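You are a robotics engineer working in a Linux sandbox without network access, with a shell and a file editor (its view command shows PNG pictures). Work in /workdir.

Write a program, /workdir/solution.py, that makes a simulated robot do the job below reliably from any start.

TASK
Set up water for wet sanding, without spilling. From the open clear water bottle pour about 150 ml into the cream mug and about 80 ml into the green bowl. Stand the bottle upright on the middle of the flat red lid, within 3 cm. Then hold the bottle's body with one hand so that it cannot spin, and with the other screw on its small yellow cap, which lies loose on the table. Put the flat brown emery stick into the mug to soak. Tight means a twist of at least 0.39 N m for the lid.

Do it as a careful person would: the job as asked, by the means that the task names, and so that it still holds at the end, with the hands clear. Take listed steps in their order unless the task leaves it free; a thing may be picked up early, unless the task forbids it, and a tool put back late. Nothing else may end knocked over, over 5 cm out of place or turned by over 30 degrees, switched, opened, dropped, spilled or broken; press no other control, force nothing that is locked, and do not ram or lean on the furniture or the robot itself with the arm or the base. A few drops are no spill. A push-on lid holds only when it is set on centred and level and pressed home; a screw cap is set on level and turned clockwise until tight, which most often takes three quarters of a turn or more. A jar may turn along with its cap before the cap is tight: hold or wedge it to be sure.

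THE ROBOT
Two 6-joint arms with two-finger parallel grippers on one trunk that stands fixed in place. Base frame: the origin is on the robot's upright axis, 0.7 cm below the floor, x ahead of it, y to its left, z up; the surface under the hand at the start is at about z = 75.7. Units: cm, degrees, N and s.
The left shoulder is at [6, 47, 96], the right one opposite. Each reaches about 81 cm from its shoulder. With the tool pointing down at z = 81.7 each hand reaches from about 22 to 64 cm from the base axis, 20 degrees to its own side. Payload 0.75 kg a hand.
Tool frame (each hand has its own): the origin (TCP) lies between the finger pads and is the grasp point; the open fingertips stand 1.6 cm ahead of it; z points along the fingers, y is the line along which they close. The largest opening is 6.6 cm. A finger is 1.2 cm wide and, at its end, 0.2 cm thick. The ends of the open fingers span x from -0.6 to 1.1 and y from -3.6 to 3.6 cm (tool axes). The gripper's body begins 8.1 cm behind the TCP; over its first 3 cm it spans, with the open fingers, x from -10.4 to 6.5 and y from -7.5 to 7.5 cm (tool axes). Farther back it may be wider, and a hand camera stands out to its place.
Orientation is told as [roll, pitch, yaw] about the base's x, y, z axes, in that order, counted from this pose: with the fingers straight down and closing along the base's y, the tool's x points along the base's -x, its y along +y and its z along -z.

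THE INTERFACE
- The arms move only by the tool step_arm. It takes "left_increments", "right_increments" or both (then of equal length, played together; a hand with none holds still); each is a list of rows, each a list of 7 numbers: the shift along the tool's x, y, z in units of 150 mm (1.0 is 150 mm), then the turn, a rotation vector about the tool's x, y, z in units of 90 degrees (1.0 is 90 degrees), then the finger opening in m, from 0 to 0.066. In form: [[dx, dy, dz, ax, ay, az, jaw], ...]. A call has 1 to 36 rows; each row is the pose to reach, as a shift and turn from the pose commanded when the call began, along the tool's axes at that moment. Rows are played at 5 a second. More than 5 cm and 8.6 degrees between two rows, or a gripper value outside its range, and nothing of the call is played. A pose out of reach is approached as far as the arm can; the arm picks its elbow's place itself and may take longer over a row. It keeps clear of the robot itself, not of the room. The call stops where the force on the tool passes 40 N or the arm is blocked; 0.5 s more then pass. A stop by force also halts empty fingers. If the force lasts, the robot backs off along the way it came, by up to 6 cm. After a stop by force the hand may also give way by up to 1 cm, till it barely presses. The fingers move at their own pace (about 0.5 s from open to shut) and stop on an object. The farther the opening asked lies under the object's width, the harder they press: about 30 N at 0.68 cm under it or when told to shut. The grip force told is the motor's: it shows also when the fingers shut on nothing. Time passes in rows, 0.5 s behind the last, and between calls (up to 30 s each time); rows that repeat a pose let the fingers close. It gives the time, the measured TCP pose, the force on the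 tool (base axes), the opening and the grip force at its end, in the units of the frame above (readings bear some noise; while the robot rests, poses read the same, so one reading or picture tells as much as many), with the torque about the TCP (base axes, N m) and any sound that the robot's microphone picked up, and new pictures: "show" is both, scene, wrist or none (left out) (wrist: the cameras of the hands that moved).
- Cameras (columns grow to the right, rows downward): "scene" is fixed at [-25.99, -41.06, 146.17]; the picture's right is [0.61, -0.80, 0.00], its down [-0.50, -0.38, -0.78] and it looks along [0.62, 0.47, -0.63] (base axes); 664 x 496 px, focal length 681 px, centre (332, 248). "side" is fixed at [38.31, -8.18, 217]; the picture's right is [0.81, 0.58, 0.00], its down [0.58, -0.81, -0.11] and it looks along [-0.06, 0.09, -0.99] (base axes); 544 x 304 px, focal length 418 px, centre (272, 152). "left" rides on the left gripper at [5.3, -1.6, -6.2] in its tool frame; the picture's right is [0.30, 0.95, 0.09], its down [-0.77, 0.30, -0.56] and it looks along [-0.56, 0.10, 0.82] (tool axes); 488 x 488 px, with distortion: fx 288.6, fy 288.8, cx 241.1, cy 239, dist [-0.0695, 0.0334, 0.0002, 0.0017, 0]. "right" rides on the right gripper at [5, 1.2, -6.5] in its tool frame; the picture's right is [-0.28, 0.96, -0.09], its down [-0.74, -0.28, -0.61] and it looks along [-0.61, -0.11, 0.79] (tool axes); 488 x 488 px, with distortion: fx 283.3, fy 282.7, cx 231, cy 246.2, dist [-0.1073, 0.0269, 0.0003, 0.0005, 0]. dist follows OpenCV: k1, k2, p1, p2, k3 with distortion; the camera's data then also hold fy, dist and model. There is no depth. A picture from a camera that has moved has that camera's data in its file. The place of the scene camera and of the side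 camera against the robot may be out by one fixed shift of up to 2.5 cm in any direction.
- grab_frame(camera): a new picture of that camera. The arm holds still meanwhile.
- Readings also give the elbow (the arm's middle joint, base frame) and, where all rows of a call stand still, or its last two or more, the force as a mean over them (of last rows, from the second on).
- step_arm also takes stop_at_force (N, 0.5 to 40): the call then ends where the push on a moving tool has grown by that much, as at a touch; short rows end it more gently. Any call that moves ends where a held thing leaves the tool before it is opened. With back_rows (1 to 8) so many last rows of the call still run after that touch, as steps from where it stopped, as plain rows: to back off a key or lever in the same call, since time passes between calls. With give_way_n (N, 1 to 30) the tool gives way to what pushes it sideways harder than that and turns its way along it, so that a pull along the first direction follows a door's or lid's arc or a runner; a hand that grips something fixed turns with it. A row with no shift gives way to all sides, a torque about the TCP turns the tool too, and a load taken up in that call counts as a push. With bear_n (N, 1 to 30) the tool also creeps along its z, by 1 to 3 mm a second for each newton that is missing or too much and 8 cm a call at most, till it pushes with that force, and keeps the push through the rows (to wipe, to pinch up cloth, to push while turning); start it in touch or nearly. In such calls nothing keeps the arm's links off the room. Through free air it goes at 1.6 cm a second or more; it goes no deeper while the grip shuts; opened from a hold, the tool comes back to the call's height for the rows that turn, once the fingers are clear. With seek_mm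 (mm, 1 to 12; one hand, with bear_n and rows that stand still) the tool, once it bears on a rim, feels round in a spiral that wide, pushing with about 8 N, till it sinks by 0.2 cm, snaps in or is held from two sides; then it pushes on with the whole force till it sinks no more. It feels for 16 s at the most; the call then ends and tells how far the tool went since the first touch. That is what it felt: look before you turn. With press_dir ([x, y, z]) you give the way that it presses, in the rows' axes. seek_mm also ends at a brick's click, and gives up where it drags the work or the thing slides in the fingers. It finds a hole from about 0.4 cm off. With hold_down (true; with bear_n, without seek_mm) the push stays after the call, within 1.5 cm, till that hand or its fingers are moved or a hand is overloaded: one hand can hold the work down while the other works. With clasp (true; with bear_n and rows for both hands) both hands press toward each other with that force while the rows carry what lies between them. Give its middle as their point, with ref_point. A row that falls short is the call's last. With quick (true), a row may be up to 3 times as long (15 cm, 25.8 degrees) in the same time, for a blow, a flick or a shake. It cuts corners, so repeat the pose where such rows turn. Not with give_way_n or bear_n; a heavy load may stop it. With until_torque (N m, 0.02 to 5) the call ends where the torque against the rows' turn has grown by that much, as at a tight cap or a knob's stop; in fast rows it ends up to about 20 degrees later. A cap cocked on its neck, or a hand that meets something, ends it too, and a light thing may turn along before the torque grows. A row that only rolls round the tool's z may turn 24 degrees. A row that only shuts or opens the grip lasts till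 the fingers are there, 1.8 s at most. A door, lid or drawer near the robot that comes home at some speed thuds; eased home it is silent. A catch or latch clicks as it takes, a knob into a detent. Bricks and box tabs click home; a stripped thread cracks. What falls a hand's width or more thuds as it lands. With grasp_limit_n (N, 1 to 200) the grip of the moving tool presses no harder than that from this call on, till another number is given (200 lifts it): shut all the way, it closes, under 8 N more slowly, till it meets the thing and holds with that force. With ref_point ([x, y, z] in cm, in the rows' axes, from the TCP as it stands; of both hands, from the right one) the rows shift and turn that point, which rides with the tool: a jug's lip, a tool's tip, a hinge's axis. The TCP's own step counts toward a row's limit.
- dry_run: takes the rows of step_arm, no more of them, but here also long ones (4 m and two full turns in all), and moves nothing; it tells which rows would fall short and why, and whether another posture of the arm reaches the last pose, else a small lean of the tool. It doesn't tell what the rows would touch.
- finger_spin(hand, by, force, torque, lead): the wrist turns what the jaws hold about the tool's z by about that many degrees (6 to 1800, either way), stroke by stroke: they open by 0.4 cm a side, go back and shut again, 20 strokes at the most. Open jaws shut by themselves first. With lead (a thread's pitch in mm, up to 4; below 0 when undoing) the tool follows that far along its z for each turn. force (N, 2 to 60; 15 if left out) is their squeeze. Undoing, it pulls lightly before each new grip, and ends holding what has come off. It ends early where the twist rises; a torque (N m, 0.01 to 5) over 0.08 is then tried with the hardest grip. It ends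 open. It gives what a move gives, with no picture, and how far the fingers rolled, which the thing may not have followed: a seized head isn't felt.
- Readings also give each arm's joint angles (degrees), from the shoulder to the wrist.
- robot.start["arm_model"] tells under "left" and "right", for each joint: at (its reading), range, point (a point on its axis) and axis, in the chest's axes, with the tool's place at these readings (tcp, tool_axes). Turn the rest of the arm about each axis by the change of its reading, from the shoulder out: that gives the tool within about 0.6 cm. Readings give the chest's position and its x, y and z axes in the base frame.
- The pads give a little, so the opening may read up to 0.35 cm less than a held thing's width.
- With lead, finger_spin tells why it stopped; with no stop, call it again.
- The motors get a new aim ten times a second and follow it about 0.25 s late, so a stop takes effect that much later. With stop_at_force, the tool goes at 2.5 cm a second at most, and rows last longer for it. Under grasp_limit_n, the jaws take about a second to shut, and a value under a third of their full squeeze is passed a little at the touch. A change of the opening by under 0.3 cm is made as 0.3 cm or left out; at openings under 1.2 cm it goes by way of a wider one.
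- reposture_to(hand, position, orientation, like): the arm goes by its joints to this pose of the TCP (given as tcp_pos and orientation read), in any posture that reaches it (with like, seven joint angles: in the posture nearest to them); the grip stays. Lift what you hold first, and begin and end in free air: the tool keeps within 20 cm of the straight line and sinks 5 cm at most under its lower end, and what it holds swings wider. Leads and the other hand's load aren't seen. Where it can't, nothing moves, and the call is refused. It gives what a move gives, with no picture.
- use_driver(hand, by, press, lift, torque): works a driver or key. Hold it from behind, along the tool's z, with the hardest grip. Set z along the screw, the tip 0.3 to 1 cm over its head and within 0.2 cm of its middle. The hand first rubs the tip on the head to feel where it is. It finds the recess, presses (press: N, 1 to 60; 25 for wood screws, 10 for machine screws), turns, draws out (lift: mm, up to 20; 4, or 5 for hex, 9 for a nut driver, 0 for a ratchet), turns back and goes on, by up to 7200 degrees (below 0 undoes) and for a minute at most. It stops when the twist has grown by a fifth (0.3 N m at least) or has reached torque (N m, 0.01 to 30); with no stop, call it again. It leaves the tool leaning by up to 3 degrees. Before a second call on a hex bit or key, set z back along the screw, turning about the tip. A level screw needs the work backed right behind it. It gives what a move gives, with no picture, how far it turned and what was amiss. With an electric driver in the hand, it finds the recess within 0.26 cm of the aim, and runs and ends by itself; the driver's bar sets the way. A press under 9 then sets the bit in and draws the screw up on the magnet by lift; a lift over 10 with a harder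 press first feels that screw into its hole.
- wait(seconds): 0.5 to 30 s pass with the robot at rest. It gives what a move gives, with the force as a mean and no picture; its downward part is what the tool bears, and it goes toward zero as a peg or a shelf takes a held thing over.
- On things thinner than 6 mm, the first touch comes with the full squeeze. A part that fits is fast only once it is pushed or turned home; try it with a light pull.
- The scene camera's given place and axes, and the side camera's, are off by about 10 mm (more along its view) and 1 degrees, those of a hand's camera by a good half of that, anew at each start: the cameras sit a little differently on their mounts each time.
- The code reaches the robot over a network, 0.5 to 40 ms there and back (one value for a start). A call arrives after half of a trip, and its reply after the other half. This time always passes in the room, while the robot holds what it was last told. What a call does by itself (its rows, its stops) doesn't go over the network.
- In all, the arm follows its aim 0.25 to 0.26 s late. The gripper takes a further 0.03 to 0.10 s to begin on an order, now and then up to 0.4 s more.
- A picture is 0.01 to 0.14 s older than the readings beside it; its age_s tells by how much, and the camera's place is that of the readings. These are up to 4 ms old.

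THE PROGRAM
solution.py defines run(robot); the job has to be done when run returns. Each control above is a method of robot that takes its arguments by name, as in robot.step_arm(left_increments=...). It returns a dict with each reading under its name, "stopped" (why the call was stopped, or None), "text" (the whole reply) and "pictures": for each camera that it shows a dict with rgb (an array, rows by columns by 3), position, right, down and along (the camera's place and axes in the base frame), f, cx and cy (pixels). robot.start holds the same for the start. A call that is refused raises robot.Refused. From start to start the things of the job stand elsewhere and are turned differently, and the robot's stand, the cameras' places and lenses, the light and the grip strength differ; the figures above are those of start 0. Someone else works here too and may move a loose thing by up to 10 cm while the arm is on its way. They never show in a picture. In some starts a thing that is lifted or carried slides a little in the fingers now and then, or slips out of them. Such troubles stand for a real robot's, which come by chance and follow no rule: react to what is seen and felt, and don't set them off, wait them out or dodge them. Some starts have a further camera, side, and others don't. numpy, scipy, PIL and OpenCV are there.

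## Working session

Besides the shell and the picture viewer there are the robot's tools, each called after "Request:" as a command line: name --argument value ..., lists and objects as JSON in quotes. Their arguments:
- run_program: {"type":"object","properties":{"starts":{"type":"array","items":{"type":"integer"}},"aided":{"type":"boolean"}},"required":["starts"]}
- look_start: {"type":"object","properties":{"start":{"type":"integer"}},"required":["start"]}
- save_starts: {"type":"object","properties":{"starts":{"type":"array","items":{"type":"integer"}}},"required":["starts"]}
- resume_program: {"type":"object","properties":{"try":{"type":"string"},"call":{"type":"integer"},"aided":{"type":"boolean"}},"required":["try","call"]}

Start 0 reads:
clock: 0.0
left_tcp_pos: [26.74, 11.34, 107.61]
left_orientation: [0.6, 0.4, 0.0]
left_wrist_force: [0.1, -0.3, -0.2]
left_torque: [0.02, -0.02, 0.01]
left_opening: 6.6
left_finger_force: 0.1
left_joint angles: [59.8, 11.3, 0.0, 72.3, 0.0, 97.2, 59.8]
left_elbow: [11.89, 36.93, 124.28]
right_tcp_pos: [27.15, -10.09, 107.61]
right_orientation: [-0.6, 0.3, 0.0]
right_wrist_force: [-0.4, 0.7, 0.1]
right_torque: [0.06, 0.0, -0.02]
right_opening: 6.6
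right_finger_force: 0.0
right_joint angles: [60.1, 14.0, 0.0, 68.5, 0.0, 98.2, 60.1]
right_elbow: [12.5, -35.69, 123.7]
chest position: [-0.01, 0.02, 96.0]
chest axes: [[1.0, 0.0002, 0.0], [-0.0002, 1.0, 0.0], [0.0, 0.0, 1.0]]
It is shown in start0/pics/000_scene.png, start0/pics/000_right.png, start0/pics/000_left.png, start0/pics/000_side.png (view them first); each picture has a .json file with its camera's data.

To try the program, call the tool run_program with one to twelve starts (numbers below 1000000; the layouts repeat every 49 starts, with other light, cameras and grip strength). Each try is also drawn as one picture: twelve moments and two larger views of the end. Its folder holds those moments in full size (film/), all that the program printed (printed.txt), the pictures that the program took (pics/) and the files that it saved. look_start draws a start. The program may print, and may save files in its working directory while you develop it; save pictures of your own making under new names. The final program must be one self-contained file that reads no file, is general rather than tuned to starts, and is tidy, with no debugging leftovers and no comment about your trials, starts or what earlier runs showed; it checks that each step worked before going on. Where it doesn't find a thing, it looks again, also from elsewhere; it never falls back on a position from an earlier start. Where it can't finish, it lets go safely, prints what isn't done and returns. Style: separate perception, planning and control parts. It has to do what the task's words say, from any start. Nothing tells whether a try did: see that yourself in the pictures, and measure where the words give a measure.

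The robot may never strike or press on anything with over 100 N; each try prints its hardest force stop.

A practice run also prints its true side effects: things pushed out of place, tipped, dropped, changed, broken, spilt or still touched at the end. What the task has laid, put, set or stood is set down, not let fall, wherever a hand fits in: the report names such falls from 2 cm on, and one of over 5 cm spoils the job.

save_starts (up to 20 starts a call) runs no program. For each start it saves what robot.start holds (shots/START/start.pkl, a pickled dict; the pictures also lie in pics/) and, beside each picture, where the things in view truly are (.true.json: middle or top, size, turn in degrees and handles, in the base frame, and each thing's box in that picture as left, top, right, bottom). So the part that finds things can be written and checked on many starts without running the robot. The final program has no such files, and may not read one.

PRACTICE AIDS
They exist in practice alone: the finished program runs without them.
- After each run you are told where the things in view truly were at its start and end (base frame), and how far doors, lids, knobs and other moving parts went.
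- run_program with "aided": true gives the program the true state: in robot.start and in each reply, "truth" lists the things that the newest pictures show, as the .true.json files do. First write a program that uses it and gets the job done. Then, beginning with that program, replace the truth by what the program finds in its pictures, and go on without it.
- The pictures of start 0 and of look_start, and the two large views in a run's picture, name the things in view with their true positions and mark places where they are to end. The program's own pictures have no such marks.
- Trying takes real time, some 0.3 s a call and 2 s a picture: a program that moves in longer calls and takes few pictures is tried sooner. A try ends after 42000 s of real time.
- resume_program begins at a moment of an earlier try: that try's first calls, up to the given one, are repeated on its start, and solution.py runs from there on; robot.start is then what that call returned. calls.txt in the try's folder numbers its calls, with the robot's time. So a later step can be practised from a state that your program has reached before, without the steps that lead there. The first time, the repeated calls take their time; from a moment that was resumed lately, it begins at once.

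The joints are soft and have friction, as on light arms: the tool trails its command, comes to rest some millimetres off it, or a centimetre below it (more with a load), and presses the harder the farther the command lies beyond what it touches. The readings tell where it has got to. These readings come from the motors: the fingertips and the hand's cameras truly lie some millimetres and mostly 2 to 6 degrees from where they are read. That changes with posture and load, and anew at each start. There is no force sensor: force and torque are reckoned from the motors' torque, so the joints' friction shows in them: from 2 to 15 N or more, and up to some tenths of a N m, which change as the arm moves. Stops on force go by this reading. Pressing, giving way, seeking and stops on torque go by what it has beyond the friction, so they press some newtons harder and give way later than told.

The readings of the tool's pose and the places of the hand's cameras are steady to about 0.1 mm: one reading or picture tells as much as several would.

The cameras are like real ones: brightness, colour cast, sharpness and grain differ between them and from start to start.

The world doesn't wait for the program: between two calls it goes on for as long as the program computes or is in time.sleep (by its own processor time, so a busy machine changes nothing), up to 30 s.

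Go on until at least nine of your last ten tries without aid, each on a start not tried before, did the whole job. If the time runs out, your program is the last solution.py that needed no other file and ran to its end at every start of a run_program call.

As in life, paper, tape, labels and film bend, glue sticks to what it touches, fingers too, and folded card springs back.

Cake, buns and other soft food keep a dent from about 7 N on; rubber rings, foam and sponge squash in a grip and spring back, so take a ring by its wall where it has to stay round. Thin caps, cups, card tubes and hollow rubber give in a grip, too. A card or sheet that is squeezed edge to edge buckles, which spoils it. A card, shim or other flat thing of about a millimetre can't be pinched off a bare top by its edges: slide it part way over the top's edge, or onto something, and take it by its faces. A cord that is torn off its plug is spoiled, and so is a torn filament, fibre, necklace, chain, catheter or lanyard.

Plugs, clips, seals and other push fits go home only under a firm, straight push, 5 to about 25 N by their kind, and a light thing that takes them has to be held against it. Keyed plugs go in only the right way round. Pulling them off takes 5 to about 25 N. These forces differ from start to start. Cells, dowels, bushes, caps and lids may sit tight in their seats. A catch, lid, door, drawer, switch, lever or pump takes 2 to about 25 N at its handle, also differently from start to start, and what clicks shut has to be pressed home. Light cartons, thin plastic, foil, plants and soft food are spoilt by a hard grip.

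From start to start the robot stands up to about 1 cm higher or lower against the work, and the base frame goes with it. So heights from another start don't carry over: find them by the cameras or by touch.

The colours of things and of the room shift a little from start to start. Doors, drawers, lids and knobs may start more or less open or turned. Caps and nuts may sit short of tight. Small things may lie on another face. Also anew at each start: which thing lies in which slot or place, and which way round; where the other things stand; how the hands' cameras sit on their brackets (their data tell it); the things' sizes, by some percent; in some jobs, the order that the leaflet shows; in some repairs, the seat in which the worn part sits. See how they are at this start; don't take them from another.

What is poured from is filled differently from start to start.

```bash
cd /workdir && ls -laR . | head -50 && cat start0/pics/*.json; nproc; free -g; python3 -c "import cv2, scipy, numpy; print(cv2.__version__, scipy.__version__, numpy.__version__)"; pip list 2>/dev/null
```

```text
.:
total 16
drwxr-xr-x  4 agent agent 4096 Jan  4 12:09 .
drwxr-xr-x 22 root  root  4096 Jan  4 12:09 ..
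drwxr-xr-x  2 agent agent 4096 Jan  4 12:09 pics
drwxr-xr-x  3 agent agent 4096 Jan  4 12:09 start0

./pics:
total 8
drwxr-xr-x 2 agent agent 4096 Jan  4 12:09 .
drwxr-xr-x 4 agent agent 4096 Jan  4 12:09 ..

./start0:
total 12
drwxr-xr-x 3 agent agent 4096 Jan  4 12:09 .
drwxr-xr-x 4 agent agent 4096 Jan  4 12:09 ..
drwxr-xr-x 2 agent agent 4096 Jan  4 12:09 pics

./start0/pics:
total 1528
drwxr-xr-x 2 agent agent   4096 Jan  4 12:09 .
drwxr-xr-x 3 agent agent   4096 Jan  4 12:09 ..
-rw-r--r-- 1 agent agent    272 Jan  1  1970 000_left.json
-rw-r--r-- 1 agent agent 372997 Jan  1  1970 000_left.png
-rw-r--r-- 1 agent agent    274 Jan  1  1970 000_right.json
-rw-r--r-- 1 agent agent 360423 Jan  1  1970 000_right.png
-rw-r--r-- 1 agent agent    195 Jan  1  1970 000_scene.json
-rw-r--r-- 1 agent agent 525010 Jan  1  1970 000_scene.png
-rw-r--r-- 1 agent agent    194 Jan  1  1970 000_side.json
-rw-r--r-- 1 agent agent 272879 Jan  1  1970 000_side.png
{"position": [21.57, 9.62, 113.78], "right": [-0.3027, 0.9495, -0.0832], "down": [0.7739, 0.2958, 0.56], "along": [0.5563, 0.1051, -0.8243], "f": 288.6, "cx": 241.1, "cy": 239.0, "fy": 288.8, "dist": [-0.0695, 0.0334, 0.0002, 0.0017, 0], "model": "radial", "age_s": 0.038}{"position": [22.21, -8.83, 114.2], "right": [0.2819, 0.9565, 0.0754], "down": [0.7458, -0.2679, 0.6098], "along": [0.6035, -0.1156, -0.7889], "f": 283.3, "cx": 231.0, "cy": 246.2, "fy": 282.7, "dist": [-0.1073, 0.0269, 0.0003, 0.0005, 0], "model": "radial", "age_s": 0.019}{"position": [-25.99, -41.06, 146.17], "right": [0.6053, -0.796, 0.0], "down": [-0.4984, -0.379, -0.7797], "along": [0.6206, 0.472, -0.6261], "f": 681.4, "cx": 332.0, "cy": 248.0, "age_s": 0.032}{"position": [38.31, -8.18, 217.0], "right": [0.8122, 0.5834, 0.0], "down": [0.5799, -0.8074, -0.1083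], "along": [-0.0632, 0.0879, -0.9941], "f": 417.6, "cx": 272.0, "cy": 152.0, "age_s": 0.042}2
               total        used        free      shared  buff/cache   available
Mem:               3           0           3           0           0           3
Swap:              0           0           0
4.12.0 1.16.1 2.3.5
```

View /workdir/start0/pics/000_scene.png

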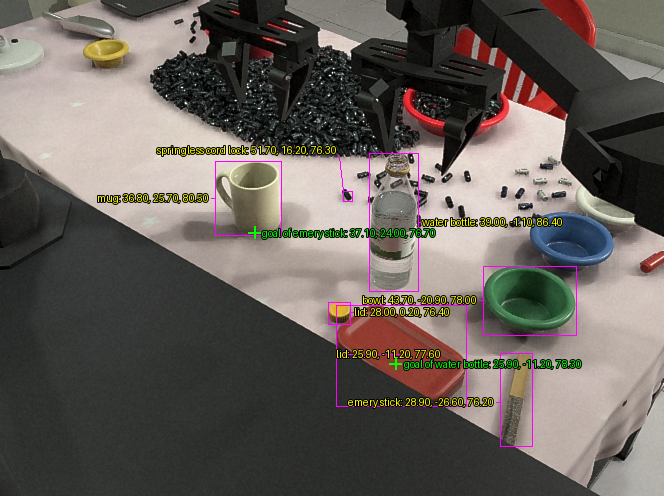

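View /workdir/start0/pics/000_right.png

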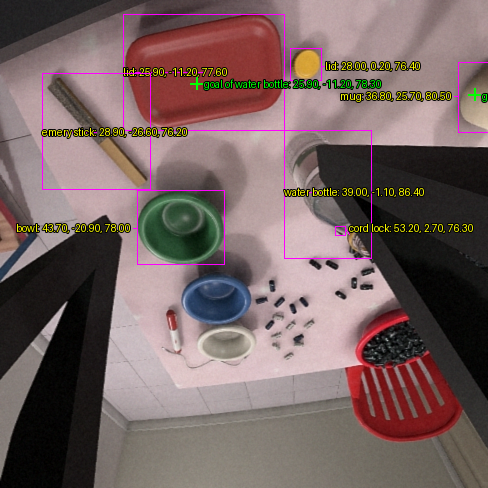

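View /workdir/start0/pics/000_left.png

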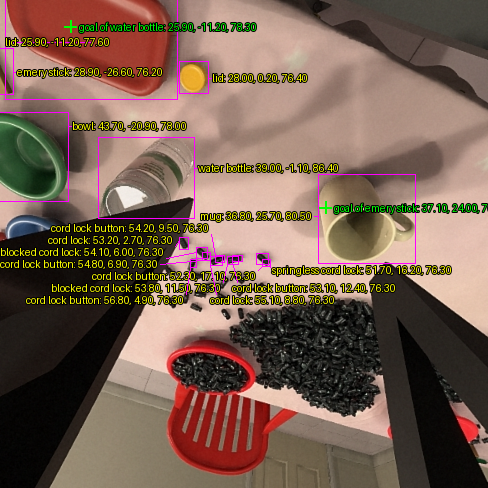

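View /workdir/start0/pics/000_side.png

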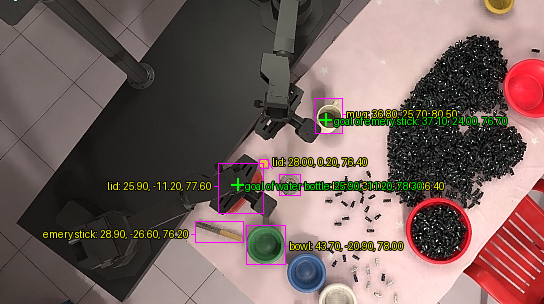

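Request:
save_starts --starts '[0,1,2,3,4,5,6,7,8,9,10,11,12,13,14,15,16,17,18,19]'

```text
shots/0: start.pkl, pics/000_scene.true.json, pics/000_right.true.json, pics/000_left.true.json, pics/000_side.true.json
shots/1: start.pkl, pics/000_scene.true.json, pics/000_right.true.json, pics/000_left.true.json, pics/000_side.true.json
shots/2: start.pkl, pics/000_scene.true.json, pics/000_right.true.json, pics/000_left.true.json, pics/000_side.true.json
shots/3: start.pkl, pics/000_scene.true.json, pics/000_right.true.json, pics/000_left.true.json, pics/000_side.true.json
shots/4: start.pkl, pics/000_scene.true.json, pics/000_right.true.json, pics/000_left.true.json, pics/000_side.true.json
shots/5: start.pkl, pics/000_scene.true.json, pics/000_right.true.json, pics/000_left.true.json, pics/000_side.true.json
shots/6: start.pkl, pics/000_scene.true.json, pics/000_right.true.json, pics/000_left.true.json, pics/000_side.true.json
shots/7: start.pkl, pics/000_scene.true.json, pics/000_right.true.json, pics/000_left.true.json, pics/000_side.true.json
shots/8: start.pkl, pics/000_scene.true.json, pics/000_right.true.json, pics/000_left.true.json, pics/000_side.true.json
shots/9: start.pkl, pics/000_scene.true.json, pics/000_right.true.json, pics/000_left.true.json, pics/000_side.true.json
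shots/10: start.pkl, pics/000_scene.true.json, pics/000_right.true.json, pics/000_left.true.json, pics/000_side.true.json
shots/11: start.pkl, pics/000_scene.true.json, pics/000_right.true.json, pics/000_left.true.json, pics/000_side.true.json
shots/12: start.pkl, pics/000_scene.true.json, pics/000_right.true.json, pics/000_left.true.json, pics/000_side.true.json
shots/13: start.pkl, pics/000_scene.true.json, pics/000_right.true.json, pics/000_left.true.json, pics/000_side.true.json
shots/14: start.pkl, pics/000_scene.true.json, pics/000_right.true.json, pics/000_left.true.json, pics/000_side.true.json
shots/15: start.pkl, pics/000_scene.true.json, pics/000_right.true.json, pics/000_left.true.json, pics/000_side.true.json
shots/16: start.pkl, pics/000_scene.true.json, pics/000_right.true.json, pics/000_left.true.json, pics/000_side.true.json
shots/17: start.pkl, pics/000_scene.true.json, pics/000_right.true.json, pics/000_left.true.json, pics/000_side.true.json
shots/18: start.pkl, pics/000_scene.true.json, pics/000_right.true.json, pics/000_left.true.json, pics/000_side.true.json
shots/19: start.pkl, pics/000_scene.true.json, pics/000_right.true.json, pics/000_left.true.json, pics/000_side.true.json
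```

```bash
cd /workdir && ls -R shots/0 && cat shots/0/pics/000_scene.true.json && python3 -c "
import pickle,pprint
s=pickle.load(open('shots/0/start.pkl','rb'))
for k,v in s.items():
    if k=='pictures':
        for c,p in v.items(): print(c,{a:(b if a!='rgb' else b.shape) for a,b in p.items()})
    else: print(k); pprint.pprint(v,width=200)
"; python3 --version; python3 -c "import torch"; python3 -c "import sklearn"; python3 -c "import matplotlib"; python3 -c "import mujoco"; which gcc g++
```

```text
shots/0:
pics
start.pkl

shots/0/pics:
000_left.json
000_left.png
000_left.true.json
000_right.json
000_right.png
000_right.true.json
000_scene.json
000_scene.png
000_scene.true.json
000_side.json
000_side.png
000_side.true.json
{"time_s": 0.0, "things": [{"name": "water bottle", "centre": [39.0, -1.1, 86.4], "size": [6.4, 6.4, 21.3], "yaw": -104.0, "tilt": 0, "foot_top_z": [75.7, 97.0], "box": [369, 153, 418, 291]}, {"name": "mug", "centre": [36.8, 25.7, 80.5], "size": [11.6, 7.8, 9.5], "yaw": 101.0, "tilt": 0, "foot_top_z": [75.7, 85.2], "handles": [[35.8, 31.0, 81.3]], "box": [215, 161, 281, 235]}, {"name": "bowl", "centre": [43.7, -20.9, 78.0], "size": [12.4, 12.4, 4.5], "yaw": 14.0, "tilt": 0, "foot_top_z": [75.7, 80.2], "box": [483, 266, 576, 335]}, {"name": "lid", "centre": [25.9, -11.2, 77.6], "size": [17.0, 9.8, 1.7], "yaw": 84.0, "tilt": 0, "foot_top_z": [76.7, 78.4], "box": [336, 305, 466, 406]}, {"name": "emery stick", "centre": [28.9, -26.6, 76.2], "size": [16.0, 1.8, 1.0], "yaw": -163.0, "tilt": 0, "foot_top_z": [75.7, 76.7], "box": [500, 353, 532, 446]}, {"name": "lid", "centre": [28.0, 0.2, 76.4], "size": [3.2, 3.2, 1.3], "yaw": 97.0, "tilt": 0, "foot_top_z": [75.7, 77.0], "box": [328, 302, 350, 324]}, {"name": "springless cord lock", "centre": [51.7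, 16.2, 76.3], "size": [1.1, 1.1, 1.6], "yaw": 58.0, "tilt": 90, "foot_top_z": [75.7, 76.8], "box": [343, 191, 352, 201]}, {"name": "cord lock button", "centre": [52.3, 17.1, 76.3], "moves": "slides", "axis": [-0.53, -0.85, 0.0], "now": -0.0, "shut_open": [0.0, 0.4]}, {"name": "cord lock button", "centre": [53.1, 12.4, 76.3], "moves": "slides", "axis": [0.59, -0.81, 0.0], "now": -0.0, "shut_open": [0.0, 0.4]}, {"name": "blocked cord lock", "centre": [53.8, 11.5, 76.3], "size": [1.1, 1.1, 1.6], "yaw": -144.0, "tilt": 90, "foot_top_z": [75.5, 77.0]}, {"name": "cord lock button", "centre": [54.2, 9.5, 76.3], "moves": "slides", "axis": [0.78, -0.63, 0.0], "now": -0.0, "shut_open": [0.0, 0.4]}, {"name": "cord lock", "centre": [53.2, 2.7, 76.3], "size": [1.1, 1.1, 1.6], "yaw": 34.0, "tilt": 90, "foot_top_z": [75.7, 76.8]}, {"name": "blocked cord lock", "centre": [54.1, 6.0, 76.3], "size": [1.1, 1.1, 1.6], "yaw": 143.0, "tilt": 90, "foot_top_z": [75.5, 77.0]}, {"name": "cord lock button", "centre": [54.8, 6.9, 76.3], "moves": "slides", "axis": [-0.6, -0.8, 0.0], "now": -0.0, "shut_open": [0.0, 0.4]}, {"name": "cord lock", "centre": [55.1, 8.8, 76.3], "size": [1.1, 1.1, 1.6], "yaw": -129.0, "tilt": 90, "foot_top_z": [75.7, 76.8]}, {"name": "cord lock button", "centre": [56.8, 4.9, 76.3], "moves": "slides", "axis": [1.0, -0.08, 0.0], "now": -0.0, "shut_open": [0.0, 0.4]}]}stopped
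None
text
('clock: 0.0\n'
 'left_tcp_pos: [26.74, 11.34, 107.61]\n'
 'left_orientation: [0.6, 0.4, 0.0]\n'
 'left_wrist_force: [0.1, -0.3, -0.2]\n'
 'left_torque: [0.02, -0.02, 0.01]\n'
 'left_opening: 6.6\n'
 'left_finger_force: 0.1\n'
 'left_joint angles: [59.8, 11.3, 0.0, 72.3, 0.0, 97.2, 59.8]\n'
 'left_elbow: [11.89, 36.93, 124.28]\n'
 'right_tcp_pos: [27.15, -10.09, 107.61]\n'
 'right_orientation: [-0.6, 0.3, 0.0]\n'
 'right_wrist_force: [-0.4, 0.7, 0.1]\n'
 'right_torque: [0.06, 0.0, -0.02]\n'
 'right_opening: 6.6\n'
 'right_finger_force: 0.0\n'
 'right_joint angles: [60.1, 14.0, 0.0, 68.5, 0.0, 98.2, 60.1]\n'
 'right_elbow: [12.5, -35.69, 123.7]\n'
 'chest position: [-0.01, 0.02, 96.0]\n'
 'chest axes: [[1.0, 0.0002, 0.0], [-0.0002, 1.0, 0.0], [0.0, 0.0, 1.0]]')
clock
0.0
left_tcp_pos
[26.74, 11.34, 107.61]
left_orientation
[0.6, 0.4, 0.0]
left_wrist_force
[0.1, -0.3, -0.2]
left_torque
[0.02, -0.02, 0.01]
left_opening
6.6
left_finger_force
0.1
left_joint angles
[59.8, 11.3, 0.0, 72.3, 0.0, 97.2, 59.8]
left_elbow
[11.89, 36.93, 124.28]
right_tcp_pos
[27.15, -10.09, 107.61]
right_orientation
[-0.6, 0.3, 0.0]
right_wrist_force
[-0.4, 0.7, 0.1]
right_torque
[0.06, 0.0, -0.02]
right_opening
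6.6
right_finger_force
0.0
right_joint angles
[60.1, 14.0, 0.0, 68.5, 0.0, 98.2, 60.1]
right_elbow
[12.5, -35.69, 123.7]
chest position
[-0.01, 0.02, 96.0]
chest axes
[[1.0, 0.0002, 0.0], [-0.0002, 1.0, 0.0], [0.0, 0.0, 1.0]]
scene {'position': array([-25.99, -41.06, 146.17]), 'right': array([ 0.6053, -0.796 ,  0.    ]), 'down': array([-0.4984, -0.379 , -0.7797]), 'along': array([ 0.6206,  0.472 , -0.6261]), 'f': 681.4, 'cx': 332.0, 'cy': 248.0, 'age_s': 0.032, 'rgb': (496, 664, 3)}
right {'position': array([ 22.21,  -8.83, 114.2 ]), 'right': array([0.2819, 0.9565, 0.0754]), 'down': array([ 0.7458, -0.2679,  0.6098]), 'along': array([ 0.6035, -0.1156, -0.7889]), 'f': 283.3, 'cx': 231.0, 'cy': 246.2, 'fy': 282.7, 'dist': array([-0.1073,  0.0269,  0.0003,  0.0005,  0.    ]), 'model': 'radial', 'age_s': 0.019, 'rgb': (488, 488, 3)}
left {'position': array([ 21.57,   9.62, 113.78]), 'right': array([-0.3027,  0.9495, -0.0832]), 'down': array([0.7739, 0.2958, 0.56  ]), 'along': array([ 0.5563,  0.1051, -0.8243]), 'f': 288.6, 'cx': 241.1, 'cy': 239.0, 'fy': 288.8, 'dist': array([-0.0695,  0.0334,  0.0002,  0.0017,  0.    ]), 'model': 'radial', 'age_s': 0.038, 'rgb': (488, 488, 3)}
side {'position': array([ 38.31,  -8.18, 217.  ]), 'right': array([0.8122, 0.5834, 0.    ]), 'down': array([ 0.5799, -0.8074, -0.1083]), 'along': array([-0.0632,  0.0879, -0.9941]), 'f': 417.6, 'cx': 272.0, 'cy': 152.0, 'age_s': 0.042, 'rgb': (304, 544, 3)}
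arm_model
{'left': {'at': [59.8, 11.27, 0.0, 72.34, 0.04, 97.15, 59.78],
          'axis': [[0.0, 0.0, -1.0], [0.8643, 0.503, 0.0], [0.0, 0.0, 0.0], [0.8643, 0.503, 0.0], [-0.4999, 0.8589, -0.1113], [0.8643, 0.5029, -0.0007], [0.0073, -0.0111, 0.9999]],
          'point': [[6.0, 47.0, -4.81], [6.0, 47.0, 0.0], [6.0, 47.0, 0.0], [11.89, 36.88, 28.26], [21.89, 19.7, 30.48], [26.88, 11.12, 31.6], [26.81, 11.23, 21.12]],
          'range': [[-175.0, 175.0], [-104.0, 70.0], [0.0, 0.0], [2.0, 178.0], [-175.0, 175.0], [-105.0, 126.0], [-175.0, 175.0]],
          'slides': [False, False, False, False, False, False, False],
          'tcp': [26.75, 11.34, 11.62],
          'tool_axes': [[-1.0, -0.0004, 0.0065], [-0.0003, 0.9999, 0.0111], [-0.0065, 0.0111, -0.9999]]},
 'right': {'at': [60.15, 14.02, 0.0, 68.46, 0.04, 98.23, 60.1],
           'axis': [[0.0, 0.0, 1.0], [-0.8673, 0.4978, 0.0], [0.0, 0.0, 0.0], [-0.8673, 0.4978, 0.0], [0.4935, 0.8599, 0.1308], [-0.8673, 0.4977, 0.0007], [-0.0068, -0.0104, -0.9999]],
           'point': [[6.0, -47.0, -4.8], [6.0, -47.0, 0.0], [6.0, -47.0, 0.0], [12.49, -35.68, 27.66], [22.37, -18.49, 30.28], [27.3, -9.89, 31.59], [27.23, -10.0, 21.11]],
           'range': [[-175.0, 175.0], [-104.0, 70.0], [0.0, 0.0], [2.0, 178.0], [-175.0, 175.0], [-105.0, 126.0], [-175.0, 175.0]],
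           'slides': [False, False, False, False, False, False, False],
           'tcp': [27.17, -10.1, 11.61],
           'tool_axes': [[-1.0, 0.0, 0.006], [-0.0001, 0.9999, -0.0104], [-0.006, -0.0104, -0.9999]]}}
Python 3.13.15Traceback (most recent call last):
  File "<string>", line 1, in <module>
    import torch
ModuleNotFoundError: No module named 'torch'
Traceback (most recent call last):
  File "<string>", line 1, in <module>
    import sklearn
ModuleNotFoundError: No module named 'sklearn'
Traceback (most recent call last):
  File "<string>", line 1, in <module>
    import matplotlib
ModuleNotFoundError: No module named 'matplotlib'
which: no gcc in (/usr/local/sbin:/usr/local/bin:/usr/sbin:/usr/bin:/sbin:/bin)
which: no g++ in (/usr/local/sbin:/usr/local/bin:/usr/sbin:/usr/bin:/sbin:/bin)
```

Request:
save_starts --starts '[20,21,22,23,24,25,26,27,28,29,30,31,32,33,34,35,36,37,38,39]'

```text
shots/20: start.pkl, pics/000_scene.true.json, pics/000_right.true.json, pics/000_left.true.json, pics/000_side.true.json
shots/21: start.pkl, pics/000_scene.true.json, pics/000_right.true.json, pics/000_left.true.json, pics/000_side.true.json
shots/22: start.pkl, pics/000_scene.true.json, pics/000_right.true.json, pics/000_left.true.json, pics/000_side.true.json
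shots/23: start.pkl, pics/000_scene.true.json, pics/000_right.true.json, pics/000_left.true.json, pics/000_side.true.json
shots/24: start.pkl, pics/000_scene.true.json, pics/000_right.true.json, pics/000_left.true.json, pics/000_side.true.json
shots/25: start.pkl, pics/000_scene.true.json, pics/000_right.true.json, pics/000_left.true.json, pics/000_side.true.json
shots/26: start.pkl, pics/000_scene.true.json, pics/000_right.true.json, pics/000_left.true.json, pics/000_side.true.json
shots/27: start.pkl, pics/000_scene.true.json, pics/000_right.true.json, pics/000_left.true.json, pics/000_side.true.json
shots/28: start.pkl, pics/000_scene.true.json, pics/000_right.true.json, pics/000_left.true.json, pics/000_side.true.json
shots/29: start.pkl, pics/000_scene.true.json, pics/000_right.true.json, pics/000_left.true.json, pics/000_side.true.json
shots/30: start.pkl, pics/000_scene.true.json, pics/000_right.true.json, pics/000_left.true.json, pics/000_side.true.json
shots/31: start.pkl, pics/000_scene.true.json, pics/000_right.true.json, pics/000_left.true.json, pics/000_side.true.json
shots/32: start.pkl, pics/000_scene.true.json, pics/000_right.true.json, pics/000_left.true.json, pics/000_side.true.json
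shots/33: start.pkl, pics/000_scene.true.json, pics/000_right.true.json, pics/000_left.true.json, pics/000_side.true.json
shots/34: start.pkl, pics/000_scene.true.json, pics/000_right.true.json, pics/000_left.true.json, pics/000_side.true.json
shots/35: start.pkl, pics/000_scene.true.json, pics/000_right.true.json, pics/000_left.true.json, pics/000_side.true.json
shots/36: start.pkl, pics/000_scene.true.json, pics/000_right.true.json, pics/000_left.true.json, pics/000_side.true.json
shots/37: start.pkl, pics/000_scene.true.json, pics/000_right.true.json, pics/000_left.true.json, pics/000_side.true.json
shots/38: start.pkl, pics/000_scene.true.json, pics/000_right.true.json, pics/000_left.true.json, pics/000_side.true.json
shots/39: start.pkl, pics/000_scene.true.json, pics/000_right.true.json, pics/000_left.true.json, pics/000_side.true.json
```

Request:
save_starts --starts '[40,41,42,43,44,45,46,47,48,49,50,51,52,53,54,55,56,57,58,59]'

```text
shots/40: start.pkl, pics/000_scene.true.json, pics/000_right.true.json, pics/000_left.true.json, pics/000_side.true.json
shots/41: start.pkl, pics/000_scene.true.json, pics/000_right.true.json, pics/000_left.true.json, pics/000_side.true.json
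shots/42: start.pkl, pics/000_scene.true.json, pics/000_right.true.json, pics/000_left.true.json, pics/000_side.true.json
shots/43: start.pkl, pics/000_scene.true.json, pics/000_right.true.json, pics/000_left.true.json, pics/000_side.true.json
shots/44: start.pkl, pics/000_scene.true.json, pics/000_right.true.json, pics/000_left.true.json, pics/000_side.true.json
shots/45: start.pkl, pics/000_scene.true.json, pics/000_right.true.json, pics/000_left.true.json, pics/000_side.true.json
shots/46: start.pkl, pics/000_scene.true.json, pics/000_right.true.json, pics/000_left.true.json, pics/000_side.true.json
shots/47: start.pkl, pics/000_scene.true.json, pics/000_right.true.json, pics/000_left.true.json, pics/000_side.true.json
shots/48: start.pkl, pics/000_scene.true.json, pics/000_right.true.json, pics/000_left.true.json, pics/000_side.true.json
shots/49: start.pkl, pics/000_scene.true.json, pics/000_right.true.json, pics/000_left.true.json, pics/000_side.true.json
shots/50: start.pkl, pics/000_scene.true.json, pics/000_right.true.json, pics/000_left.true.json, pics/000_side.true.json
shots/51: start.pkl, pics/000_scene.true.json, pics/000_right.true.json, pics/000_left.true.json, pics/000_side.true.json
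shots/52: start.pkl, pics/000_scene.true.json, pics/000_right.true.json, pics/000_left.true.json, pics/000_side.true.json
shots/53: start.pkl, pics/000_scene.true.json, pics/000_right.true.json, pics/000_left.true.json, pics/000_side.true.json
shots/54: start.pkl, pics/000_scene.true.json, pics/000_right.true.json, pics/000_left.true.json, pics/000_side.true.json
shots/55: start.pkl, pics/000_scene.true.json, pics/000_right.true.json, pics/000_left.true.json, pics/000_side.true.json
shots/56: start.pkl, pics/000_scene.true.json, pics/000_right.true.json, pics/000_left.true.json, pics/000_side.true.json
shots/57: start.pkl, pics/000_scene.true.json, pics/000_right.true.json, pics/000_left.true.json, pics/000_side.true.json
shots/58: start.pkl, pics/000_scene.true.json, pics/000_right.true.json, pics/000_left.true.json, pics/000_side.true.json
shots/59: start.pkl, pics/000_scene.true.json, pics/000_right.true.json, pics/000_left.true.json, pics/000_side.true.json
```

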